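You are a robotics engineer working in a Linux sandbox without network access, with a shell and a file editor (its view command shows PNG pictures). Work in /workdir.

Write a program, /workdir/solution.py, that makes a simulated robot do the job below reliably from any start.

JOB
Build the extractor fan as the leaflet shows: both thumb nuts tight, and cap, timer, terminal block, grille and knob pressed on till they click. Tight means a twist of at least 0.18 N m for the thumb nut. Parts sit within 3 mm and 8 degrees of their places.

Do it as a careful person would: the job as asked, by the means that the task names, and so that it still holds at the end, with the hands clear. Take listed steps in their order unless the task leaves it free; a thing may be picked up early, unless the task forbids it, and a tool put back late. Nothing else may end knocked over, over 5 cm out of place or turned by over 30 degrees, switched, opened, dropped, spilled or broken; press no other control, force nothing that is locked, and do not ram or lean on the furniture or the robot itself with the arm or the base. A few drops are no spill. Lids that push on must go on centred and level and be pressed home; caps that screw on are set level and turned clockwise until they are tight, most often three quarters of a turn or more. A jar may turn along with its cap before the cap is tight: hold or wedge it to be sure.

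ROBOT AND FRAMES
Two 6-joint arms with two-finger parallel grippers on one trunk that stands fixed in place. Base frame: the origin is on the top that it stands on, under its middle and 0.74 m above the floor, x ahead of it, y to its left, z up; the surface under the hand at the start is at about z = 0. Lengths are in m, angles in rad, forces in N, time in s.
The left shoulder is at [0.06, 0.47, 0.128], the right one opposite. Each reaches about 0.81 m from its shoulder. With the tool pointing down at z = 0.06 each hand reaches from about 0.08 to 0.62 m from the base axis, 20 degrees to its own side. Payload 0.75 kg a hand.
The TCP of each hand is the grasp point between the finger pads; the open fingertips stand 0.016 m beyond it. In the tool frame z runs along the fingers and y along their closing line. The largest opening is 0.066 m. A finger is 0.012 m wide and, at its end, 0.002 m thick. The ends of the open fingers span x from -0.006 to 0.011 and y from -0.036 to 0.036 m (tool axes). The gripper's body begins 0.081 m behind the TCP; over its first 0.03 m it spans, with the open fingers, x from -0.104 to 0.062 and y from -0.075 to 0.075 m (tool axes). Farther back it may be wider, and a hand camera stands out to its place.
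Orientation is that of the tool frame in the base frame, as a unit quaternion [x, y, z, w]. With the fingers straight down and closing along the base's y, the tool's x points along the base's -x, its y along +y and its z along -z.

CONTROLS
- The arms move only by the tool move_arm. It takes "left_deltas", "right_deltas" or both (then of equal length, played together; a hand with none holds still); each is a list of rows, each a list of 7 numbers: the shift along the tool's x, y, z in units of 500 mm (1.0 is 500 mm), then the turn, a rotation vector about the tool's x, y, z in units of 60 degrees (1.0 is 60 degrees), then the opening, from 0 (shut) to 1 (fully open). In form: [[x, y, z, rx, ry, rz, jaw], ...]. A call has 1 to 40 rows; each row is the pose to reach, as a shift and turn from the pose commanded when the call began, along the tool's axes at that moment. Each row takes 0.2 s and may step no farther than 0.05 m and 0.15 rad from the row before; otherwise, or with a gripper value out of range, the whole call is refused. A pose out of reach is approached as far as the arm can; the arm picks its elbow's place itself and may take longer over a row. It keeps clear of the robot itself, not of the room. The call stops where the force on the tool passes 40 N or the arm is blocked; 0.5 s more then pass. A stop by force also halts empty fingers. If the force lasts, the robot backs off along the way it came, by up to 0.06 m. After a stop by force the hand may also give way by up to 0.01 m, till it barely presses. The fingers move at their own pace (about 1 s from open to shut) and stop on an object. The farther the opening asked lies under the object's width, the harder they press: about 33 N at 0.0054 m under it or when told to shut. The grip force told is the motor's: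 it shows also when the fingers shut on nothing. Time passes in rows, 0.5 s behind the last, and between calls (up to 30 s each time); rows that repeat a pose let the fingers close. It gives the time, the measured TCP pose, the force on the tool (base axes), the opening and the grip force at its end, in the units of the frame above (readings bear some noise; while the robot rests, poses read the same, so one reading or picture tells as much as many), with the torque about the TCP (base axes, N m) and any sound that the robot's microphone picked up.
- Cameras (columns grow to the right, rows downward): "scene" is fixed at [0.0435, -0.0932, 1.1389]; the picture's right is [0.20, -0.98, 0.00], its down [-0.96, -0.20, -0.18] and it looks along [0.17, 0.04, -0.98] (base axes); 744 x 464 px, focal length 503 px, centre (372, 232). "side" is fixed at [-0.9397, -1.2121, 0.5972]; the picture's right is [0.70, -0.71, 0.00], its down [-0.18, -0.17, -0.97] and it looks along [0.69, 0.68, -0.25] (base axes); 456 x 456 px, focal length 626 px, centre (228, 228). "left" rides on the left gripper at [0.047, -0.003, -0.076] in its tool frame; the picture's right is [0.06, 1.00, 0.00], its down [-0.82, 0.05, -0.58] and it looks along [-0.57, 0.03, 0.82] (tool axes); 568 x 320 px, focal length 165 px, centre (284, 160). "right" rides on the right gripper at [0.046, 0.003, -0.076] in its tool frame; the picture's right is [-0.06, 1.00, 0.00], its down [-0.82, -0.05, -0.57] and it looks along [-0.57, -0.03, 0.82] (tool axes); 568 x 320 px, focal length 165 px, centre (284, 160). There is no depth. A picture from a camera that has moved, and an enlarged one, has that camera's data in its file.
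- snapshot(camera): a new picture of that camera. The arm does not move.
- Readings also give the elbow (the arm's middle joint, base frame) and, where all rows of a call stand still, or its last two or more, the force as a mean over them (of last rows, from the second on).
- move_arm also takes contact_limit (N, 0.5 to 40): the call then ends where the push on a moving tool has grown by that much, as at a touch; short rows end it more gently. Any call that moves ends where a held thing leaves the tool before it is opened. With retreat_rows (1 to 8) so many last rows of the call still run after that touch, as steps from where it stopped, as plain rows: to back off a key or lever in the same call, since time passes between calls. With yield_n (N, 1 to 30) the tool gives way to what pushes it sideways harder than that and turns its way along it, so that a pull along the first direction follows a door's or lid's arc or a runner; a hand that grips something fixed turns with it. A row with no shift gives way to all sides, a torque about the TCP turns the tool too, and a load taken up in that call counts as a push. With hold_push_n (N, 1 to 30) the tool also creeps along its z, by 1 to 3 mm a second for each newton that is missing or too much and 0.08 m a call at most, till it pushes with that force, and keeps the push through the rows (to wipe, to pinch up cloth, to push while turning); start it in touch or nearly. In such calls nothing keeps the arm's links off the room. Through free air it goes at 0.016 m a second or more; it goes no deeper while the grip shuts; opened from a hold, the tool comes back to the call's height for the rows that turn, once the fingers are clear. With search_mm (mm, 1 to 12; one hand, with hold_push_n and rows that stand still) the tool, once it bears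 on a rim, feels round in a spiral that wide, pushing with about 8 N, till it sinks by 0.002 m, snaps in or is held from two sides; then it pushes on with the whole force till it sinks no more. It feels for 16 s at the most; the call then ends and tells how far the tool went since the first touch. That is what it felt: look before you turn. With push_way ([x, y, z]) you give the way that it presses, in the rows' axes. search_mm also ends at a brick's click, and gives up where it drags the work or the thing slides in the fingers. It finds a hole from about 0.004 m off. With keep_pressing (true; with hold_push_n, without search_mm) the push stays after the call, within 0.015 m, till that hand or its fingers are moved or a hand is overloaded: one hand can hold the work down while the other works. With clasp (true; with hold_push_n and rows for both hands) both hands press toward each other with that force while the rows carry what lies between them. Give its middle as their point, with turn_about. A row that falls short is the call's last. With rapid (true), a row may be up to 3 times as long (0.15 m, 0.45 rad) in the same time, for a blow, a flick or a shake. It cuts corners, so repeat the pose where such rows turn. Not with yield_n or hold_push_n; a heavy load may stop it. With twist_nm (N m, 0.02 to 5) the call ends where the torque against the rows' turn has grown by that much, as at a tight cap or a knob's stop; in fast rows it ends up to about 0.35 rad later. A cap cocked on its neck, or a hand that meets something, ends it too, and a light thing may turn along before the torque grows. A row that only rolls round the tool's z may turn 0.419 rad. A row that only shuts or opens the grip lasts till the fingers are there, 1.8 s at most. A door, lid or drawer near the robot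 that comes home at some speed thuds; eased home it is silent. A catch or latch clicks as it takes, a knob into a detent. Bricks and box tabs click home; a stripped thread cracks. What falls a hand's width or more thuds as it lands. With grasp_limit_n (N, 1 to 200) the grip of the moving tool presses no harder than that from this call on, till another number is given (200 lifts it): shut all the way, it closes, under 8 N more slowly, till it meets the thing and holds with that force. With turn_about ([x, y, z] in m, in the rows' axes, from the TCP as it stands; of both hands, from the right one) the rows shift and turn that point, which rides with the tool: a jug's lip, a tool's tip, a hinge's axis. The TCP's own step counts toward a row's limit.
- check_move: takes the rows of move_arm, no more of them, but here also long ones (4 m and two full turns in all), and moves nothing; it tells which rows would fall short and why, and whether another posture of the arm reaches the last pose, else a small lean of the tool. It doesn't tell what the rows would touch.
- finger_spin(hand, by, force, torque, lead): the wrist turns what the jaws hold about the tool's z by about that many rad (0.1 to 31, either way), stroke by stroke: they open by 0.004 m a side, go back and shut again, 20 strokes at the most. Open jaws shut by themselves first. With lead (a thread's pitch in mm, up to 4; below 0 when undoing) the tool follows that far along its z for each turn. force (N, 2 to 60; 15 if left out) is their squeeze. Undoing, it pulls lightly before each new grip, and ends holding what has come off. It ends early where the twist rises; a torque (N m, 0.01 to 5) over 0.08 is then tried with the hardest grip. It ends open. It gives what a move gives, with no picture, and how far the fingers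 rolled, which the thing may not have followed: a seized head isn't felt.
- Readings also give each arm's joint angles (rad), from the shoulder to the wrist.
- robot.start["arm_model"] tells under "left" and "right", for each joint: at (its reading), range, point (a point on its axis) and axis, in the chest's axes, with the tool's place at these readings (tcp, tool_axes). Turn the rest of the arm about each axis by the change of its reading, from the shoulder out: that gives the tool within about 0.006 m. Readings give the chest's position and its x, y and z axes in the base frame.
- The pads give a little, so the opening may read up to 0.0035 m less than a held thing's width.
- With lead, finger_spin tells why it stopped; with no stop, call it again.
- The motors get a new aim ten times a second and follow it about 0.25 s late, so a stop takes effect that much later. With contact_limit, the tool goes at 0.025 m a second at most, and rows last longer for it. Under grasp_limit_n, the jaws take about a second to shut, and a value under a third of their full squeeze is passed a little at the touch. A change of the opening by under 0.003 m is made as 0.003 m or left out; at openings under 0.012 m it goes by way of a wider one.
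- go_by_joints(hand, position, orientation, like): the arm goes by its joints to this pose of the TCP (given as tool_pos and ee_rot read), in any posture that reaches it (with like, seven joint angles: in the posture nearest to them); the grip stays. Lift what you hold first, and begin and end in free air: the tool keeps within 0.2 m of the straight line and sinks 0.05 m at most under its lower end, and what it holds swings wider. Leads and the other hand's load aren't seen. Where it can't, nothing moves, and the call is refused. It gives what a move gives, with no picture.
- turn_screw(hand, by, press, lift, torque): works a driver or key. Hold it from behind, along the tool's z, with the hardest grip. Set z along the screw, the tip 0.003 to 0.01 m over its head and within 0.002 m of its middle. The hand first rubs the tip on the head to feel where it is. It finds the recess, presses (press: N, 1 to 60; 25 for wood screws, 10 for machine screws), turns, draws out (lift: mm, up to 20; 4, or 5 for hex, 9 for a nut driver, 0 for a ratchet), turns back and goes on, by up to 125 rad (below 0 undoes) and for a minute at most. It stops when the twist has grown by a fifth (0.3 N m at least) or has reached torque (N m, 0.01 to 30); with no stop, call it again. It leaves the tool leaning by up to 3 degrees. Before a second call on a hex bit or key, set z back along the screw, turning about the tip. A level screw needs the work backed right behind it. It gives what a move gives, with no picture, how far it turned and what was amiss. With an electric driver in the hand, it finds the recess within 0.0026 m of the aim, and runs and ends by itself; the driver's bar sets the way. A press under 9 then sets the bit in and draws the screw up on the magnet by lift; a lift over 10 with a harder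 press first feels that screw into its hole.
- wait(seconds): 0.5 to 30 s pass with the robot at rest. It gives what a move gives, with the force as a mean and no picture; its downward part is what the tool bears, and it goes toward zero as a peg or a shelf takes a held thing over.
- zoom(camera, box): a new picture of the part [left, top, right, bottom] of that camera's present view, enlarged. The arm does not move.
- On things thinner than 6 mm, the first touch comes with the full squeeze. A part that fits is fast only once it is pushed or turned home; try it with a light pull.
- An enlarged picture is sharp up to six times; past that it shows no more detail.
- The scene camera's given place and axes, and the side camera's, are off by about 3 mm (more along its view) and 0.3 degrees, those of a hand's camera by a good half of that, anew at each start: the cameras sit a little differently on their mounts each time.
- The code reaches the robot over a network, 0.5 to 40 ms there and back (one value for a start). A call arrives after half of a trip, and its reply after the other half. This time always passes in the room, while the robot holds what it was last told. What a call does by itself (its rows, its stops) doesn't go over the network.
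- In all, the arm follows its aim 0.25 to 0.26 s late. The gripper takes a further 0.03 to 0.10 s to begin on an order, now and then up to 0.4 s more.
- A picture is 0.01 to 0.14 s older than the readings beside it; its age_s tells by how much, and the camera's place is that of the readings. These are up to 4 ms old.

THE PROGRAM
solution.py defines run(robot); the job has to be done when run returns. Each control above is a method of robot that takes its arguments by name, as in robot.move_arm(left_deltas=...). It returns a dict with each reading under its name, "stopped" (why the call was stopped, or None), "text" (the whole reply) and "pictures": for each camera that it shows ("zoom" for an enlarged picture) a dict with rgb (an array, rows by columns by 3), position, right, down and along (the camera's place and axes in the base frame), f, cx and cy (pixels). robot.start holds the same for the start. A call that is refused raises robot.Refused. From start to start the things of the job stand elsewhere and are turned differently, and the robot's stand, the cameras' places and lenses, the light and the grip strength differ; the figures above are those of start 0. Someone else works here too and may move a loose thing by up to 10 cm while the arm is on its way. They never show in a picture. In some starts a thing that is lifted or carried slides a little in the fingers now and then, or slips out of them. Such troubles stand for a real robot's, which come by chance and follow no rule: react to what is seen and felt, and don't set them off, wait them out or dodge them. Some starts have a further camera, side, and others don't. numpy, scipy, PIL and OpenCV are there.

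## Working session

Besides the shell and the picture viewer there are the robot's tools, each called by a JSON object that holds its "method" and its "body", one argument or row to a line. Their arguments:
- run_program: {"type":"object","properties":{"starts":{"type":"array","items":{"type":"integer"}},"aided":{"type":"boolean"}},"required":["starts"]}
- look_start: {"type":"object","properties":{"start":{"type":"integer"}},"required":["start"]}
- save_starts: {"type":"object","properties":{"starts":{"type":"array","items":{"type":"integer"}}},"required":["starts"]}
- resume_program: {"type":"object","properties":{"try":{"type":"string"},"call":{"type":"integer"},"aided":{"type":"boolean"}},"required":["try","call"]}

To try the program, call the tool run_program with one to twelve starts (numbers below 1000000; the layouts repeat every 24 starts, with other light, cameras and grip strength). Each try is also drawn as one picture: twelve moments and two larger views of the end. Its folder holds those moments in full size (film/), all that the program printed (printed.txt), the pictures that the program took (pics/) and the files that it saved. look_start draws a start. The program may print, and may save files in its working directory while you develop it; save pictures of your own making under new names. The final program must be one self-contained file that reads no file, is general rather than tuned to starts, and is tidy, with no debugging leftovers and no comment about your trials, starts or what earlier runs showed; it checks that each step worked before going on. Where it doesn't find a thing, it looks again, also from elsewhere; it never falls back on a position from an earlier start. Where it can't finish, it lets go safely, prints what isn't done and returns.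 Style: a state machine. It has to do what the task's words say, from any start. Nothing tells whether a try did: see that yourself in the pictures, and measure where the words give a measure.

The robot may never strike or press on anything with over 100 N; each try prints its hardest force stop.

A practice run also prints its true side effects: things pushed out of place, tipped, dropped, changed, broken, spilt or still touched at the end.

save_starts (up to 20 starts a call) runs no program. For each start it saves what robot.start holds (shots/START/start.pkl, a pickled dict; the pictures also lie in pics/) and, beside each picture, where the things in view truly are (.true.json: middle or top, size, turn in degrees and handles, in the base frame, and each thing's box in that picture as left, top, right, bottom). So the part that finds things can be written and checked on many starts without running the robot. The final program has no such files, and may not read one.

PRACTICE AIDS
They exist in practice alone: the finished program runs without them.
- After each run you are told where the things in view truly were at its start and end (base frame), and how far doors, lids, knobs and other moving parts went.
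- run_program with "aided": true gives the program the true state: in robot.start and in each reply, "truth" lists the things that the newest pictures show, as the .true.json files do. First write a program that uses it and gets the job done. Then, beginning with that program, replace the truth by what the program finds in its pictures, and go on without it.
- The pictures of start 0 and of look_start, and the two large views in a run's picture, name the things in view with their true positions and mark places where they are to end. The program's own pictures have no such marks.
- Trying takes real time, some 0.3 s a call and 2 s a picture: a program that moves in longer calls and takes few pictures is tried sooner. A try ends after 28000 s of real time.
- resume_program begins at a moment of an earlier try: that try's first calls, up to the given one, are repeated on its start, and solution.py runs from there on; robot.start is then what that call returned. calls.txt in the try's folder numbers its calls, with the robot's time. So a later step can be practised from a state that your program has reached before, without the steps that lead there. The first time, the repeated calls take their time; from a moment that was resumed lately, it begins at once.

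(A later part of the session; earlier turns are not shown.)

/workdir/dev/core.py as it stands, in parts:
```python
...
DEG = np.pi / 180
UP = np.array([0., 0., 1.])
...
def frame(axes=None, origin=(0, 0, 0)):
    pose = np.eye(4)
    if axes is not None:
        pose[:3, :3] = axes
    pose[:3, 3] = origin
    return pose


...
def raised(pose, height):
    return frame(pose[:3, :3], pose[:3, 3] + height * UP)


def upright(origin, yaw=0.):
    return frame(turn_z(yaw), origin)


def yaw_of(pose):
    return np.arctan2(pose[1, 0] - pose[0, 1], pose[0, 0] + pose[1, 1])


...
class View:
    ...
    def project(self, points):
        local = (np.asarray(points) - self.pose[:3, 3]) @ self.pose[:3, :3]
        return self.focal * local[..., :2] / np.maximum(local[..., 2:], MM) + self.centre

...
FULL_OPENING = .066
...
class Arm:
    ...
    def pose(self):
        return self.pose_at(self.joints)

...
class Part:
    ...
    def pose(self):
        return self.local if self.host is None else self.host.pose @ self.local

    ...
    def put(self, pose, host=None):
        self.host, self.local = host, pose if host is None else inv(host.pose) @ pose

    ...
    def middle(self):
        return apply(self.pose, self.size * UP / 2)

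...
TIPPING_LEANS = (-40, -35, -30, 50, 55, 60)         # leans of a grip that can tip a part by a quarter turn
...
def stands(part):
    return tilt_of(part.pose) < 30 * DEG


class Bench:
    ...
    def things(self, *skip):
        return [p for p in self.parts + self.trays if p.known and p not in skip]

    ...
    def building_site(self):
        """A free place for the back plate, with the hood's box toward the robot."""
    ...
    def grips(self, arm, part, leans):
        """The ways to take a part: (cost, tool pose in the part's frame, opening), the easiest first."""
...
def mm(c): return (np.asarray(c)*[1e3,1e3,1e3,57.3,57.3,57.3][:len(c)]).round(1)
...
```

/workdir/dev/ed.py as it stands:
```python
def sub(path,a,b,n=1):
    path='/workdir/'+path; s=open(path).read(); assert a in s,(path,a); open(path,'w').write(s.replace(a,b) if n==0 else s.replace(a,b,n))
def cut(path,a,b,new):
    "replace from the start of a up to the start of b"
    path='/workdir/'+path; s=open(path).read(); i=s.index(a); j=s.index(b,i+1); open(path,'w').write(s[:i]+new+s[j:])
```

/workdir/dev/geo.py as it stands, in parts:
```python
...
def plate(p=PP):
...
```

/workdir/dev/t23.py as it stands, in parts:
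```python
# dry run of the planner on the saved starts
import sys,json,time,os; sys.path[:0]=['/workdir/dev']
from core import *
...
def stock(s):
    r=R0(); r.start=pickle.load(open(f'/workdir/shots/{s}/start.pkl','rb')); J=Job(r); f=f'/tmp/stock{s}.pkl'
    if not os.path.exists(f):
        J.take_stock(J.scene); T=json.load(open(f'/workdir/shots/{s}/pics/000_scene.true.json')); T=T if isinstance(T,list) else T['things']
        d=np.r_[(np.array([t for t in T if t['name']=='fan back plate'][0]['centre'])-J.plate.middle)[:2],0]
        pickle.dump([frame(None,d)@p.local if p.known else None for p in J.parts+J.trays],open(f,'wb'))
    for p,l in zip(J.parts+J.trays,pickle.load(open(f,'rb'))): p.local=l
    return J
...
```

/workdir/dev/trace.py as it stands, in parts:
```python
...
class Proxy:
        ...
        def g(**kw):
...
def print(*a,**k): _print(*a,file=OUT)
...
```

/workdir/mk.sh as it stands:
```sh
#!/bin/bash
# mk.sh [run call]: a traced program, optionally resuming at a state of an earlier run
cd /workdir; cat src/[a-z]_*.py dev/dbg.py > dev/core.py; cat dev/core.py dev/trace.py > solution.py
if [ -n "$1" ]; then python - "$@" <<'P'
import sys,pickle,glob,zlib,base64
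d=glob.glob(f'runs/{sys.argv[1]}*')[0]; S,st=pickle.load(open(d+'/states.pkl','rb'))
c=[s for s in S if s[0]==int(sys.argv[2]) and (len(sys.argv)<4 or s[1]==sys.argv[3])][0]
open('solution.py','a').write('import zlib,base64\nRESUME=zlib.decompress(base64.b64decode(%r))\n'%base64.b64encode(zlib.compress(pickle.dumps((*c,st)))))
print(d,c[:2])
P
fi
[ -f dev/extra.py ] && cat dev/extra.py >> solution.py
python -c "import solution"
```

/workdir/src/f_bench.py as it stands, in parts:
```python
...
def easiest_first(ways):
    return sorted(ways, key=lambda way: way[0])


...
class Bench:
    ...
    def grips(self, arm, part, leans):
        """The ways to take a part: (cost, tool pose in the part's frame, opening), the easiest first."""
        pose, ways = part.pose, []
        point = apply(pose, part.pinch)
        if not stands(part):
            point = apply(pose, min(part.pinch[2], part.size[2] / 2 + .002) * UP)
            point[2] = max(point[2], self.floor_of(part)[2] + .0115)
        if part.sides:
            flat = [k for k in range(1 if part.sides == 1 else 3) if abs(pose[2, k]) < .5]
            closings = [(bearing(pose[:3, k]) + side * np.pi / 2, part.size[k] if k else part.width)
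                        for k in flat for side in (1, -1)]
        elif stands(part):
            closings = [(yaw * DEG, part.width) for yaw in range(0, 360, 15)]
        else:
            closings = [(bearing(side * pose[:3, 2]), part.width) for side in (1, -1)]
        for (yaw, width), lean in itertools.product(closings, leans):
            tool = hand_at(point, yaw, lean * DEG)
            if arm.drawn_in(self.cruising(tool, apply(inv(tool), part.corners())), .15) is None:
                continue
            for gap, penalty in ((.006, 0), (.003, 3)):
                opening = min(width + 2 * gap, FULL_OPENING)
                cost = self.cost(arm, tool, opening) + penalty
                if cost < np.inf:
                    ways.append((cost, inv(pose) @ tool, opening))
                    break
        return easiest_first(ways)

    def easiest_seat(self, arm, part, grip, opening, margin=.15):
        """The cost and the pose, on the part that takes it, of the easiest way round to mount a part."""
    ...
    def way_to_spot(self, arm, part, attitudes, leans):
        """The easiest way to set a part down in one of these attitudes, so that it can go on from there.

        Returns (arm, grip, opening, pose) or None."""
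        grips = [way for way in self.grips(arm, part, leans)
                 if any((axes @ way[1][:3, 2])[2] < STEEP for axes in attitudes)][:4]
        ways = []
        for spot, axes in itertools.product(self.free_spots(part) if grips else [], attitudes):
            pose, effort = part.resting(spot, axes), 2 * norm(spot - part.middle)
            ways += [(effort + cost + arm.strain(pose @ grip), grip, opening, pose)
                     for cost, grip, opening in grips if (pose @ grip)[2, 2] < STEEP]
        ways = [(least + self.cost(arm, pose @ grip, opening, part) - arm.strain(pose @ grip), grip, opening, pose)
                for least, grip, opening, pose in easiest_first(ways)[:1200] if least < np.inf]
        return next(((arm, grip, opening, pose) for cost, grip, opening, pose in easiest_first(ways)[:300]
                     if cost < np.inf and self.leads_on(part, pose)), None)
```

```bash
cd /workdir && cat > dev/t30.py <<'E'
import sys; sys.path[:0]=['/workdir/dev']
from t23 import *
for s in range(20):
    J=stock(s)
    print(s,[(p.name[:4],mm(p.middle[:2]).round().tolist(),round(norm((p.middle-J.left.shoulder)[:2])*1e3),int(stands(p))) for p in J.parts if p.known and norm((p.middle-J.left.shoulder)[:2])<.19])
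J=stock(2); J.plate.put(J.building_site()); p=J.parts[4]
for q in J.parts[1:4]: q.put(q.on.pose@upright(q.seat),q.on)
print(p.pose)
for fl in (0,1):
  for leans in (TIPPING_LEANS,(0,),(25,-25,40)): print(leans,[(round(c,1),g[2,2].round(2)) for c,g,o in J.grips(J.left,p,leans)])
  p.put(p.pose@frame(np.diag([1,-1,-1]),p.size*UP))
E
python dev/t30.py
```

```text
0 [('knob', [197.0, 424.0], 144, 1)]
1 [('capa', [184.0, 365.0], 163, 1)]
2 [('knob', [199.0, 408.0], 153, 1)]
3 [('capa', [170.0, 351.0], 162, 1)]
4 []
5 []
6 [('term', [171.0, 376.0], 145, 0)]
7 []
8 []
9 [('capa', [176.0, 321.0], 188, 1), ('knob', [197.0, 404.0], 152, 1)]
10 [('term', [179.0, 366.0], 158, 0), ('capa', [174.0, 326.0], 184, 1)]
11 [('capa', [173.0, 346.0], 168, 1)]
12 [('term', [197.0, 359.0], 177, 0), ('knob', [189.0, 494.0], 131, 1)]
13 []
14 []
15 []
16 [('knob', [201.0, 385.0], 165, 1)]
17 []
18 []
19 []
[[-0.9578 -0.0001  0.2875  0.2355]
 [ 0.2875  0.      0.9578  0.3186]
 [-0.0001  1.      0.      0.012 ]
 [ 0.      0.      0.      1.    ]]
(-40, -35, -30, 50, 55, 60) [(np.float64(7.8), np.float64(-0.0)), (np.float64(7.9), np.float64(-0.0)), (np.float64(10.3), np.float64(-0.0))]
(0,) [(np.float64(7.7), np.float64(-0.0))]
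(25, -25, 40) [(np.float64(23.7), np.float64(-0.0))]
(-40, -35, -30, 50, 55, 60) [(np.float64(8.6), np.float64(0.0)), (np.float64(22.0), np.float64(0.0)), (np.float64(24.8), np.float64(0.0))]
(0,) []
(25, -25, 40) []
```

```bash
cd /workdir && cat >> dev/t30.py <<'E'
for q in J.things(): print(q.name,mm(q.middle),round(yaw_of(q.pose)/DEG))
import cv2
im=J.scene.rgb; c=J.scene.project(p.middle).astype(int); cv2.imwrite('pics/show.png',cv2.resize(im[max(c[1]-100,0):c[1]+100,max(c[0]-120,0):c[0]+120,::-1],None,fx=3.5,fy=3.5,interpolation=cv2.INTER_CUBIC))
E
python dev/t30.py | tail -15; grep -n "term" runs/029_start2/trace.txt | head -30
```

```text
back plate [275.  95.  40.] 180
motor [299.   95.   31.5] 180
impeller [299.   95.   39.5] 180
cap [299.   95.   55.5] 180
terminal block [239.5 332.   12. ] 163
capacitor [169.3 307.7  19. ] 0
timer [341.3 269.7  20. ] 94
hood [ 400.6 -174.9   42.5] -90
thumb nut [ 240.  -166.    11.5] 0
thumb nut [ 157.3 -134.4    7.5] 0
filter pad [  83.4 -174.7    9. ] 0
knob [199.3 407.5   7. ] 8
grille [281.6 433.5  21.8] 0
green tray [348.1 352.6   6. ] 0
blue tray [ 353.  -173.9    6. ] 180
94:[160] survey terminal block t=264
96:[162] inspect terminal block t=269
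97:    rec 56 terminal block 1 [('0.94', 'c0.84', [0.0, 1.0, 0.0]), ('0.75', 'c0.84', [-1.0, -0.0, -0.0]), ('0.63', 'c0.61', [-0.0, 0.0, 1.0])] [-0.7 -0.1  1.8]
98:[164] find_top terminal block t=272
99:    see 57 terminal block 0.79 [ 0.5  1.2  0.8  0.  -0.  -0.1]
100:[167] plan terminal block t=279
101:[167] pick terminal block t=279
102:    see 58 terminal block 0.78 [-0.8 -1.1 -0.5 -0.  -0.1 -0.2]
105:    load 59 terminal block 0.73 (0.91) [-0.3  2.7  1.7  0.   0.1  0. ]
106:[176] relay terminal block t=297
107:    load 60 terminal block 0.93 (0.93) [-0.3 -0.   0.5  0.   0.3 -0. ]
108:    load 61 terminal block 0.94 (0.94) [ 0.1  0.1  0.  -0.   0.2 -0.1]
111:[187] inspect terminal block t=311
112:    rec 62 terminal block 1 [('0.88', 'c0.90', [-0.0, 1.0, 0.0]), ('0.68', 'c0.90', [-1.0, -0.0, 0.0]), ('0.62', 'c0.95', [-0.0, -0.0, 1.0])] [-0.2 -0.2  1.3]
113:[189] find_top terminal block t=314
114:    see 63 terminal block 0.80 [ 0.9  0.7  0.5 -0.   0.   0.2]
115:[192] plan terminal block t=322
116:[192] pick terminal block t=322
117:    see 64 terminal block 0.87 [-0.2 -0.6  1.1 -0.   0.   0.1]
120:    load 65 terminal block 0.94 (0.91) [-0.2 -0.1 -0.2  0.   0.  -0.1]
121:[203] relay terminal block t=346
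122:    load 66 terminal block 0.97 (0.98) [-2.   0.1  2.8 -0.2 -0.  -0.3]
123:    load 67 terminal block 0.98 (0.98) [ 0.3 -0.2  0.3  0.3 -0.   0.1]
126:[215] inspect terminal block t=364
127:    rec 68 terminal block 1 [('0.87', 'c0.50', [0.0, 0.0, 1.0]), ('0.70', 'c0.59', [-1.0, 0.0, 0.0]), ('0.53', 'c0.42', [0.0, 1.0, 0.0])] [ 0.4 -1.3  1.1]
128:[218] find_top terminal block t=372
129:    see 69 terminal block 0.80 [ 0.2 -0.  -0.8  0.1 -0.1 -0.6]
130:[219] plan terminal block t=372
131:[219] pick terminal block t=372
132:    see 70 terminal block 0.80 [-0.   0.   0.2 -0.1 -0.   0.9]
```

View /workdir/pics/show.png

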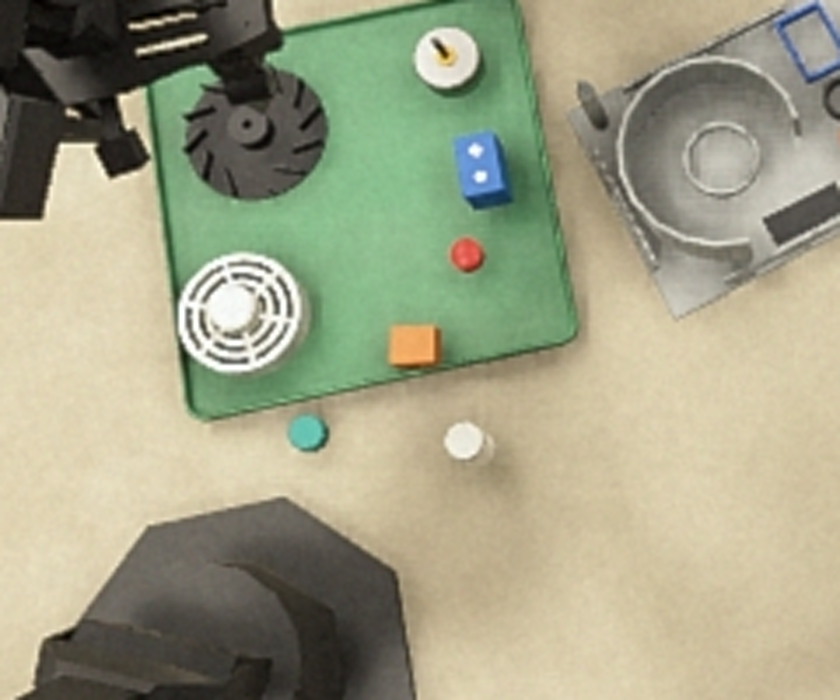

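```bash
cd /workdir && cat > /tmp/e4.py <<'E'
import sys; sys.path[:0]=['/workdir/dev']
from ed import *
cut('src/f_bench.py',"            for gap, penalty in","        return easiest_first(ways)\n\n    def easiest_seat",'''            for gap, rise, penalty in ((.006, 0, 0), (.003, 0, 3), (.004, .004, 6)):
                opening = min(width + 2 * gap, FULL_OPENING)
                cost = self.cost(arm, raised(tool, rise), opening) + penalty
                if cost < np.inf:
                    ways.append((cost, inv(pose) @ raised(tool, rise), opening))
                    break
''')
sub('src/f_bench.py',"easiest_first(ways)[:300]","easiest_first(ways)[:60]")
E
python /tmp/e4.py && ./mk.sh && python dev/t30.py | sed -n 25,30p;  (timeout 500 python dev/t23.py 2 12 6 > /tmp/p0.txt & timeout 500 python dev/t23.py 10 11 9 > /tmp/p1.txt; wait); cat /tmp/p0.txt /tmp/p1.txt
```

```text
(-40, -35, -30, 50, 55, 60) [(np.float64(7.8), np.float64(-0.0)), (np.float64(7.9), np.float64(-0.0)), (np.float64(10.3), np.float64(-0.0))]
(0,) [(np.float64(7.7), np.float64(-0.0)), (np.float64(17.2), np.float64(-0.0)), (np.float64(17.8), np.float64(-0.0))]
(25, -25, 40) [(np.float64(14.2), np.float64(-0.0)), (np.float64(23.7), np.float64(-0.0))]
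(-40, -35, -30, 50, 55, 60) [(np.float64(8.6), np.float64(0.0)), (np.float64(22.0), np.float64(0.0)), (np.float64(24.8), np.float64(0.0))]
(0,) [(np.float64(15.1), np.float64(0.0)), (np.float64(16.8), np.float64(0.0)), (np.float64(17.4), np.float64(0.0))]
(25, -25, 40) [(np.float64(14.5), np.float64(0.0)), (np.float64(17.1), np.float64(0.0))]
 2 [275.  95.] moto:l impe:l cap:l term:l>l30>l capa:l time:l hood:r20 thum:r>l thum:r>l filt:l25 knob:l25 gril:l 20s
12 [275.  95.] moto:l impe:l cap:l term:l>(12)l30>l capa:l time:l>l50>l hood:r20 thum:r>l thum:r>l filt:r30 knob:l25 gril:l 30s
 6 [275. 115.] moto:l impe:l cap:l term:l40>l capa:l time:l50>l hood:r25 thum:l thum:r>l filt:r25 knob:l gril:l 12s
10 [275.  95.] moto:l impe:? cap:l term:l40>l capa:l time:l hood:r20 thum:l thum:r>l filt:r30 knob:l gril:l 13s
11 [275.  95.] moto:l impe:l cap:l term:l>(8)l35>l capa:l time:l hood:r20 thum:r>l thum:r>l filt:r25 knob:l gril:l 21s
 9 [275.  95.] moto:l impe:l cap:l term:l30>l capa:l time:l35>l hood:r20 thum:r>l thum:r>l filt:r25 knob:l25 gril:l 19s
```

{"method": "run_program", "body": {
  "starts": [0,3,5,8,11,13,14,15],
  "aided": true
}}

```text
start 0: the program ran to its end; ended at 1551 s after 921 calls; force stops 0; side effects: none; picture: runs/031_start0/film.png
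truly, at the start (base frame, m): fan back plate middle [0.322, 0.075, 0.04], turned 5.0 degrees; fan motor middle [0.426, 0.293, 0.03], turned 31.0 degrees; impeller middle [0.403, 0.413, 0.014], turned -90.0 degrees; capacitor middle [0.168, 0.257, 0.019], turned 132.0 degrees; fan hood middle [0.396, -0.184, 0.047], turned -95.0 degrees; filter pad middle [0.249, -0.237, 0.013], turned -95.0 degrees; spinner cap middle [0.33, 0.251, 0.011], turned 60.0 degrees; timer module middle [0.315, 0.317, 0.017], turned -70.0 degrees; terminal block middle [0.258, 0.25, 0.012], turned -20.0 degrees; thumb nut middle [0.15, -0.171, 0.008], turned 99.0 degrees; thumb nut middle [0.224, -0.176, 0.012], turned -31.0 degrees; round grille middle [0.279, 0.421, 0.022], turned -90.0 degrees; timer knob middle [0.196, 0.423, 0.007], turned 125.0 degrees; purple face cloth middle [0.347, -0.433, 0.018], its own corners [[0.353, -0.424, 0.003], [0.462, -0.379, 0.003], [0.301, -0.505, 0.003], [0.203, -0.389, 0.004]], 34% lying open; bathroom cleaner spray middle [0.437, -0.722, 0.25], turned -8.0 degrees; green parts tray middle [0.345, 0.355, 0.006], turned -90.0 degrees
truly, at the end (base frame, m): fan back plate middle [0.273, 0.104, 0.04], turned 179.0 degrees; fan motor middle [0.297, 0.103, 0.031], turned 4.0 degrees; impeller middle [0.297, 0.103, 0.039], turned -150.0 degrees; fan hood middle [0.273, 0.103, 0.047], turned 180.0 degrees; filter pad middle [0.297, 0.103, 0.075], turned -83.0 degrees; timer module middle [0.207, 0.062, 0.022], turned 180.0 degrees; terminal block middle [0.208, 0.137, 0.019], turned 179.0 degrees; thumb nut middle [0.192, 0.167, 0.074], turned -15.0 degrees; thumb nut middle [0.354, 0.04, 0.074], turned -96.0 degrees; round grille middle [0.297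, 0.103, 0.085], turned -136.0 degrees; timer knob middle [0.221, 0.068, 0.089], turned 59.0 degrees; purple face cloth middle [0.347, -0.433, 0.018], its own corners [[0.353, -0.424, 0.003], [0.462, -0.379, 0.003], [0.301, -0.505, 0.003], [0.203, -0.389, 0.004]], 34% lying open; green parts tray middle [0.345, 0.355, 0.006], turned -90.0 degrees; bathroom cleaner spray middle [0.437, -0.722, 0.25], turned -8.0 degrees; sanitiser spray middle [0.308, -0.731, 0.25], turned -5.0 degrees; glass cleaner spray middle [0.178, -0.74, 0.25], turned -6.0 degrees
 left: []

start 3: the program ran to its end; ended at 1193 s after 743 calls; force stops 0; side effects: none; picture: runs/031_start3/film.png
truly, at the start (base frame, m): fan back plate middle [0.264, 0.093, 0.04], turned -156.0 degrees; fan motor middle [0.414, 0.3, 0.03], turned -94.0 degrees; impeller middle [0.406, 0.434, 0.014], turned -94.0 degrees; capacitor middle [0.168, 0.351, 0.019], turned 52.0 degrees; fan hood middle [0.409, -0.171, 0.047], turned -90.0 degrees; filter pad middle [0.267, -0.236, 0.013], turned -90.0 degrees; spinner cap middle [0.363, 0.354, 0.011], turned -94.0 degrees; timer module middle [0.305, 0.303, 0.017], turned -68.0 degrees; terminal block middle [0.169, 0.284, 0.008], turned -37.0 degrees; thumb nut middle [0.179, -0.072, 0.008], turned -89.0 degrees; thumb nut middle [0.189, -0.149, 0.008], turned -49.0 degrees; round grille middle [0.283, 0.45, 0.022], turned -94.0 degrees; timer knob middle [0.313, 0.362, 0.011], turned -94.0 degrees; purple face cloth middle [0.347, -0.433, 0.018], its own corners [[0.353, -0.424, 0.003], [0.462, -0.379, 0.003], [0.301, -0.505, 0.003], [0.203, -0.389, 0.004]], 34% lying open; bathroom cleaner spray middle [0.437, -0.722, 0.25],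 turned -8.0 degrees; sanitiser spray middle [0.308, -0.731, 0.25], turned -5.0 degrees
truly, at the end (base frame, m): fan back plate middle [0.271, 0.096, 0.04], turned -179.0 degrees; fan motor middle [0.295, 0.097, 0.031], turned -127.0 degrees; impeller middle [0.294, 0.097, 0.039], turned -154.0 degrees; capacitor middle [0.205, 0.096, 0.024], turned 8.0 degrees; fan hood middle [0.27, 0.096, 0.047], turned -179.0 degrees; filter pad middle [0.267, -0.236, 0.013], turned -90.0 degrees; spinner cap middle [0.295, 0.097, 0.055], turned -143.0 degrees; timer module middle [0.206, 0.052, 0.021], turned -179.0 degrees; terminal block middle [0.204, 0.128, 0.019], turned -179.0 degrees; thumb nut middle [0.188, 0.157, 0.074], turned 132.0 degrees; thumb nut middle [0.354, 0.036, 0.08], turned 30.0 degrees; round grille middle [0.283, 0.45, 0.022], turned -94.0 degrees; timer knob middle [0.313, 0.362, 0.011], turned -94.0 degrees; purple face cloth middle [0.347, -0.433, 0.018], its own corners [[0.353, -0.424, 0.003], [0.462, -0.379, 0.003], [0.301, -0.505, 0.003], [0.203, -0.389, 0.004]], 34% lying open; green parts tray middle [0.345, 0.38, 0.006], turned -94.0 degrees; bathroom cleaner spray middle [0.437, -0.722, 0.25], turned -8.0 degrees
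thumb nut: the hands cannot both reach the fan
thumb nut: the hands cannot both reach the fan
thumb nut: the hands cannot both reach the fan
thumb nut: the hands cannot both reach the fan
thumb nut: the hands cannot both reach the fan
thumb nut: the hands cannot both reach the fan
thumb nut: the hands cannot both reach the fan
thumb nut: the hands cannot both reach the fan
thumb nut: the hands cannot both reach the fan
thumb nut: the hands cannot both reach the fan
thumb nut: the hands cannot both reach the fan
thumb nut: the hands cannot both reach the fan
Not done: thumb nut, filter pad, knob, grille
 left: ['thumb nut', 'filter pad', 'knob', 'grille']

start 5: the program ran to its end; ended at 1440 s after 863 calls; force stops 0; side effects: none; picture: runs/031_start5/film.png
truly, at the start (base frame, m): fan back plate middle [0.29, 0.1, 0.04], turned -26.0 degrees; fan motor middle [0.439, 0.29, 0.03], turned -87.0 degrees; impeller middle [0.416, 0.423, 0.014], turned -87.0 degrees; capacitor middle [0.285, 0.274, 0.023], turned -87.0 degrees; fan hood middle [0.4, -0.175, 0.047], turned -90.0 degrees; filter pad middle [0.258, -0.24, 0.013], turned -90.0 degrees; spinner cap middle [0.382, 0.338, 0.011], turned -87.0 degrees; timer module middle [0.36, 0.277, 0.02], turned -87.0 degrees; terminal block middle [0.196, 0.296, 0.008], turned 95.0 degrees; thumb nut middle [0.24, -0.149, 0.012], turned 41.0 degrees; thumb nut middle [0.16, -0.101, 0.008], turned 24.0 degrees; round grille middle [0.292, 0.425, 0.022], turned -87.0 degrees; timer knob middle [0.313, 0.332, 0.011], turned -116.0 degrees; purple face cloth middle [0.347, -0.433, 0.018], its own corners [[0.353, -0.424, 0.003], [0.462, -0.379, 0.003], [0.301, -0.505, 0.003], [0.203, -0.389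, 0.004]], 34% lying open; bathroom cleaner spray middle [0.437, -0.722, 0.25], turned -8.0 degrees; sanitiser spray middle [0.308, -0.731, 0.25], turned -5.0 degrees
truly, at the end (base frame, m): fan back plate middle [0.28, 0.102, 0.04], turned -179.0 degrees; fan motor middle [0.304, 0.103, 0.031], turned -110.0 degrees; impeller middle [0.304, 0.103, 0.039], turned -133.0 degrees; capacitor middle [0.214, 0.104, 0.024], turned -110.0 degrees; fan hood middle [0.28, 0.102, 0.047], turned -179.0 degrees; filter pad middle [0.303, 0.101, 0.075], turned 55.0 degrees; spinner cap middle [0.304, 0.103, 0.055], turned -114.0 degrees; timer module middle [0.215, 0.059, 0.021], turned -179.0 degrees; terminal block middle [0.214, 0.135, 0.019], turned -179.0 degrees; thumb nut middle [0.363, 0.041, 0.074], turned -9.0 degrees; thumb nut middle [0.198, 0.163, 0.074], turned -120.0 degrees; round grille middle [0.304, 0.102, 0.085], turned -132.0 degrees; timer knob middle [0.228, 0.065, 0.089], turned -156.0 degrees; purple face cloth middle [0.347, -0.433, 0.018], its own corners [[0.353, -0.424, 0.003], [0.462, -0.379, 0.003], [0.301, -0.505, 0.003], [0.203, -0.389, 0.004]], 34% lying open; green parts tray middle [0.361, 0.362, 0.006], turned -87.0 degrees; bathroom cleaner spray middle [0.437, -0.722, 0.25], turned -8.0 degrees
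 left: []

start 8: the program ran to its end; ended at 1570 s after 965 calls; force stops 1, the hardest at 40 N; side effects: none; picture: runs/031_start8/film.png
truly, at the start (base frame, m): fan back plate middle [0.384, 0.124, 0.04], turned 0.0 degrees; fan motor middle [0.425, 0.335, 0.03], turned -89.0 degrees; impeller middle [0.406, 0.467, 0.014], turned -89.0 degrees; capacitor middle [0.18, 0.315, 0.019], turned -164.0 degrees; fan hood middle [0.409, -0.132, 0.047], turned -90.0 degrees; filter pad middle [0.267, -0.197, 0.013], turned -90.0 degrees; spinner cap middle [0.369, 0.384, 0.011], turned -89.0 degrees; timer module middle [0.345, 0.323, 0.02], turned -89.0 degrees; terminal block middle [0.244, 0.378, 0.012], turned 24.0 degrees; thumb nut middle [0.184, -0.084, 0.008], turned -37.0 degrees; thumb nut middle [0.253, -0.061, 0.012], turned -141.0 degrees; round grille middle [0.282, 0.473, 0.022], turned -89.0 degrees; timer knob middle [0.319, 0.388, 0.011], turned -89.0 degrees; bathroom cleaner spray middle [0.437, -0.672, 0.25], turned -8.0 degrees; purple face cloth middle [0.347, -0.383, 0.018], its own corners [[0.353, -0.374, 0.003], [0.462, -0.329, 0.003], [0.301, -0.455, 0.003], [0.203, -0.339, 0.004]], 34% lying open; sanitiser spray middle [0.308, -0.681, 0.25], turned -5.0 degrees
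truly, at the end (base frame, m): fan back plate middle [0.269, 0.075, 0.04], turned 177.0 degrees; fan motor middle [0.293, 0.074, 0.031], turned -129.0 degrees; impeller middle [0.293, 0.074, 0.039], turned -151.0 degrees; capacitor middle [0.204, 0.081, 0.024], turned 164.0 degrees; fan hood middle [0.27, 0.074, 0.047], turned 177.0 degrees; filter pad middle [0.294, 0.072, 0.075], turned 94.0 degrees; spinner cap middle [0.293, 0.074, 0.055], turned -132.0 degrees; timer module middle [0.201, 0.036, 0.021], turned 177.0 degrees; terminal block middle [0.206, 0.112, 0.019], turned 177.0 degrees; thumb nut middle [0.191, 0.142, 0.074], turned -136.0 degrees; thumb nut middle [0.348, 0.008, 0.074], turned 112.0 degrees; round grille middle [0.294, 0.073, 0.085], turned -152.0 degrees; timer knob middle [0.216, 0.042, 0.089], turned -149.0 degrees; purple face cloth middle [0.347, -0.383, 0.018], its own corners [[0.353, -0.374, 0.003], [0.462, -0.329, 0.003], [0.301, -0.455, 0.003], [0.203, -0.339, 0.004]], 34% lying open; sanitiser spray middle [0.308, -0.681, 0.25], turned -5.0 degrees; bathroom cleaner spray middle [0.437, -0.672, 0.25], turned -8.0 degrees
filter pad: the hood is not where it was
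filter pad: stopped in row 5 (right hand): the force on the tool passed its limit at 40 N (the readings are from after the stop); the commanded pose is now the measured one
 left: []

start 11: the program ran to its end; ended at 1504 s after 872 calls; force stops 0; side effects: none; picture: runs/031_start11/film.png
truly, at the start (base frame, m): fan back plate middle [0.277, 0.097, 0.04], turned 152.0 degrees; fan motor middle [0.432, 0.306, 0.03], turned 129.0 degrees; impeller middle [0.414, 0.419, 0.014], turned -86.0 degrees; capacitor middle [0.172, 0.343, 0.019], turned 73.0 degrees; fan hood middle [0.408, -0.182, 0.047], turned -92.0 degrees; filter pad middle [0.263, -0.242, 0.013], turned -92.0 degrees; spinner cap middle [0.396, 0.249, 0.011], turned -22.0 degrees; timer module middle [0.34, 0.27, 0.02], turned -90.0 degrees; terminal block middle [0.175, 0.292, 0.008], turned -167.0 degrees; thumb nut middle [0.16, -0.098, 0.008], turned -164.0 degrees; thumb nut middle [0.241, -0.14, 0.012], turned 136.0 degrees; round grille middle [0.279, 0.421, 0.022], turned -90.0 degrees; timer knob middle [0.323, 0.328, 0.011], turned 85.0 degrees; purple face cloth middle [0.347, -0.433, 0.018], its own corners [[0.353, -0.424, 0.003], [0.462, -0.379, 0.003], [0.301, -0.505, 0.003], [0.203, -0.389, 0.004]], 34% lying open; bathroom cleaner spray middle [0.437, -0.722, 0.25], turned -8.0 degrees; sanitiser spray middle [0.308, -0.731, 0.25], turned -5.0 degrees
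truly, at the end (base frame, m): fan back plate middle [0.278, 0.093, 0.04], turned 180.0 degrees; fan motor middle [0.302, 0.093, 0.031], turned 103.0 degrees; impeller middle [0.302, 0.093, 0.039], turned -130.0 degrees; capacitor middle [0.212, 0.095, 0.024], turned 78.0 degrees; fan hood middle [0.277, 0.093, 0.047], turned 180.0 degrees; filter pad middle [0.301, 0.092, 0.075], turned 64.0 degrees; spinner cap middle [0.302, 0.093, 0.055], turned 4.0 degrees; timer module middle [0.212, 0.051, 0.021], turned 179.0 degrees; terminal block middle [0.212, 0.126, 0.019], turned 179.0 degrees; thumb nut middle [0.196, 0.156, 0.074], turned 34.0 degrees; thumb nut middle [0.36, 0.031, 0.074], turned 97.0 degrees; round grille middle [0.301, 0.093, 0.085], turned -136.0 degrees; timer knob middle [0.225, 0.057, 0.089], turned 40.0 degrees; purple face cloth middle [0.347, -0.433, 0.018], its own corners [[0.353, -0.424, 0.003], [0.462, -0.379, 0.003], [0.301, -0.505, 0.003], [0.203, -0.389, 0.004]], 34% lying open; green parts tray middle [0.345, 0.355, 0.006], turned -90.0 degrees; bathroom cleaner spray middle [0.437, -0.722, 0.25], turned -8.0 degrees
filter pad: the hood is not where it was
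filter pad: it has slid in the fingers
 left: []

start 13: the program ran to its end; ended at 1598 s after 984 calls; force stops 0; side effects: none; picture: runs/031_start13/film.png
truly, at the start (base frame, m): fan back plate middle [0.376, 0.084, 0.04], turned 23.0 degrees; fan motor middle [0.42, 0.28, 0.03], turned -90.0 degrees; impeller middle [0.403, 0.413, 0.014], turned -90.0 degrees; capacitor middle [0.271, 0.321, 0.023], turned -178.0 degrees; fan hood middle [0.4, -0.175, 0.047], turned -90.0 degrees; filter pad middle [0.258, -0.24, 0.013], turned -90.0 degrees; spinner cap middle [0.351, 0.244, 0.011], turned -81.0 degrees; timer module middle [0.43, 0.332, 0.017], turned -10.0 degrees; terminal block middle [0.203, 0.331, 0.008], turned -111.0 degrees; thumb nut middle [0.165, -0.214, 0.008], turned 54.0 degrees; thumb nut middle [0.272, -0.106, 0.012], turned 14.0 degrees; round grille middle [0.279, 0.421, 0.022], turned -90.0 degrees; timer knob middle [0.315, 0.335, 0.011], turned -90.0 degrees; purple face cloth middle [0.347, -0.433, 0.018], its own corners [[0.353, -0.424, 0.003], [0.462, -0.379, 0.003], [0.301, -0.505, 0.003], [0.203, -0.389, 0.004]], 34% lying open; bathroom cleaner spray middle [0.437, -0.722, 0.25], turned -8.0 degrees; green parts tray middle [0.345, 0.355, 0.006], turned -90.0 degrees
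truly, at the end (base frame, m): fan back plate middle [0.276, 0.102, 0.04], turned 180.0 degrees; fan motor middle [0.3, 0.102, 0.031], turned -97.0 degrees; impeller middle [0.3, 0.102, 0.039], turned -136.0 degrees; capacitor middle [0.21, 0.105, 0.024], turned 158.0 degrees; fan hood middle [0.276, 0.102, 0.047], turned 180.0 degrees; filter pad middle [0.3, 0.101, 0.075], turned -49.0 degrees; timer module middle [0.21, 0.059, 0.021], turned 0.0 degrees; thumb nut middle [0.195, 0.164, 0.074], turned -30.0 degrees; thumb nut middle [0.358, 0.04, 0.074], turned -74.0 degrees; round grille middle [0.3, 0.102, 0.085], turned -136.0 degrees; timer knob middle [0.224, 0.066, 0.089], turned -136.0 degrees; purple face cloth middle [0.347, -0.433, 0.018], its own corners [[0.353, -0.424, 0.003], [0.462, -0.379, 0.003], [0.301, -0.505, 0.003], [0.203, -0.389, 0.004]], 34% lying open; green parts tray middle [0.345, 0.355, 0.006], turned -90.0 degrees; bathroom cleaner spray middle [0.437, -0.722, 0.25], turned -8.0 degrees; sanitiser spray middle [0.308, -0.731, 0.25], turned -5.0 degrees; sanitiser trigger middle [0.274, -0.728, 0.342], turned to -0.0 degrees (shut 0.0, open 20.0)
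truly, parts that move: brown carton back bottom flap turns from 90 (shut) to 0 (open) degrees: 0 at the start, 0 to 0 on the way, 0 at the end; sanitiser trigger turns from 0 (shut) to 20 (open) degrees: -0 at the start, -0 to -0 on the way, -0 at the end
 left: []

start 14: the program ran to its end; ended at 1580 s after 986 calls; force stops 2, the hardest at 40 N; side effects: none; picture: runs/031_start14/film.png
truly, at the start (base frame, m): fan back plate middle [0.299, 0.087, 0.04], turned 94.0 degrees; fan motor middle [0.431, 0.288, 0.03], turned -89.0 degrees; impeller middle [0.412, 0.421, 0.014], turned -89.0 degrees; capacitor middle [0.276, 0.277, 0.023], turned -89.0 degrees; fan hood middle [0.408, -0.173, 0.047], turned -89.0 degrees; filter pad middle [0.268, -0.241, 0.013], turned -89.0 degrees; spinner cap middle [0.426, 0.348, 0.011], turned 171.0 degrees; timer module middle [0.351, 0.278, 0.02], turned -89.0 degrees; terminal block middle [0.26, 0.316, 0.012], turned 42.0 degrees; thumb nut middle [0.296, -0.082, 0.012], turned -84.0 degrees; thumb nut middle [0.187, -0.067, 0.008], turned 102.0 degrees; round grille middle [0.288, 0.428, 0.022], turned -89.0 degrees; timer knob middle [0.32, 0.355, 0.011], turned 90.0 degrees; purple face cloth middle [0.347, -0.433, 0.018], its own corners [[0.353, -0.424, 0.003], [0.462, -0.379, 0.003], [0.301, -0.505, 0.003], [0.203, -0.389, 0.004]], 34% lying open; bathroom cleaner spray middle [0.437, -0.722, 0.25], turned -8.0 degrees; green parts tray middle [0.355, 0.363, 0.006], turned -89.0 degrees
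truly, at the end (base frame, m): fan back plate middle [0.277, 0.066, 0.04], turned 164.0 degrees; fan motor middle [0.3, 0.059, 0.031], turned -128.0 degrees; impeller middle [0.3, 0.06, 0.039], turned -153.0 degrees; capacitor middle [0.214, 0.086, 0.024], turned -130.0 degrees; fan hood middle [0.277, 0.066, 0.047], turned 164.0 degrees; filter pad middle [0.3, 0.059, 0.075], turned 95.0 degrees; spinner cap middle [0.3, 0.059, 0.055], turned 111.0 degrees; timer module middle [0.202, 0.043, 0.021], turned 164.0 degrees; terminal block middle [0.223, 0.116, 0.019], turned 164.0 degrees; thumb nut middle [0.339, -0.016, 0.074], turned 148.0 degrees; thumb nut middle [0.215, 0.148, 0.074], turned 33.0 degrees; round grille middle [0.3, 0.059, 0.085], turned -138.0 degrees; timer knob middle [0.217, 0.045, 0.089], turned 42.0 degrees; purple face cloth middle [0.347, -0.433, 0.018], its own corners [[0.353, -0.424, 0.003], [0.462, -0.379, 0.003], [0.301, -0.505, 0.003], [0.203, -0.389, 0.004]], 34% lying open; green parts tray middle [0.355, 0.363, 0.006], turned -89.0 degrees; bathroom cleaner spray middle [0.437, -0.722, 0.25], turned -8.0 degrees
filter pad: the hood is not where it was
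filter pad: stopped in row 5 (right hand): the force on the tool passed its limit at 40 N (the readings are from after the stop); the commanded pose is now the measured one
filter pad: stopped in row 5 (right hand): the force on the tool passed its limit at 40 N (the readings are from after the stop); the commanded pose is now the measured one
 left: []

start 15: the program ran to its end; ended at 1514 s after 895 calls; force stops 1, the hardest at 40 N; side effects: none; picture: runs/031_start15/film.png
truly, at the start (base frame, m): fan back plate middle [0.412, 0.098, 0.04], turned -86.0 degrees; fan motor middle [0.42, 0.28, 0.03], turned -90.0 degrees; impeller middle [0.403, 0.413, 0.014], turned -90.0 degrees; capacitor middle [0.265, 0.27, 0.023], turned -90.0 degrees; fan hood middle [0.4, -0.175, 0.047], turned -90.0 degrees; filter pad middle [0.258, -0.24, 0.013], turned -90.0 degrees; spinner cap middle [0.365, 0.33, 0.011], turned -90.0 degrees; timer module middle [0.34, 0.27, 0.02], turned -90.0 degrees; terminal block middle [0.179, 0.278, 0.008], turned 136.0 degrees; thumb nut middle [0.166, -0.21, 0.008], turned 49.0 degrees; thumb nut middle [0.165, -0.076, 0.008], turned -7.0 degrees; round grille middle [0.287, 0.387, 0.022], turned -45.0 degrees; timer knob middle [0.307, 0.491, 0.007], turned 58.0 degrees; purple face cloth middle [0.347, -0.433, 0.018], its own corners [[0.353, -0.424, 0.003], [0.462, -0.379, 0.003], [0.301, -0.505, 0.003], [0.203, -0.389, 0.004]], 34% lying open; bathroom cleaner spray middle [0.437, -0.722, 0.25], turned -8.0 degrees; sanitiser spray middle [0.308, -0.731, 0.25], turned -5.0 degrees
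truly, at the end (base frame, m): fan back plate middle [0.282, 0.089, 0.04], turned -176.0 degrees; fan motor middle [0.306, 0.091, 0.031], turned -110.0 degrees; impeller middle [0.306, 0.091, 0.039], turned -136.0 degrees; capacitor middle [0.216, 0.087, 0.024], turned -108.0 degrees; fan hood middle [0.281, 0.09, 0.047], turned -176.0 degrees; filter pad middle [0.305, 0.091, 0.075], turned -157.0 degrees; spinner cap middle [0.306, 0.091, 0.055], turned -120.0 degrees; timer module middle [0.219, 0.042, 0.021], turned -176.0 degrees; terminal block middle [0.214, 0.118, 0.019], turned -176.0 degrees; thumb nut middle [0.368, 0.033, 0.074], turned -54.0 degrees; thumb nut middle [0.196, 0.146, 0.074], turned -139.0 degrees; round grille middle [0.305, 0.091, 0.085], turned -69.0 degrees; timer knob middle [0.232, 0.05, 0.089], turned 80.0 degrees; purple face cloth middle [0.347, -0.433, 0.018], its own corners [[0.353, -0.424, 0.003], [0.462, -0.379, 0.003], [0.301, -0.505, 0.003], [0.203, -0.389, 0.004]], 34% lying open; green parts tray middle [0.345, 0.355, 0.006], turned -90.0 degrees; bathroom cleaner spray middle [0.437, -0.722, 0.25], turned -8.0 degrees
filter pad: the hood is not where it was
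filter pad: stopped in row 5 (right hand): the force on the tool passed its limit at 40 N (the readings are from after the stop); the commanded pose is now the measured one
 left: []
```

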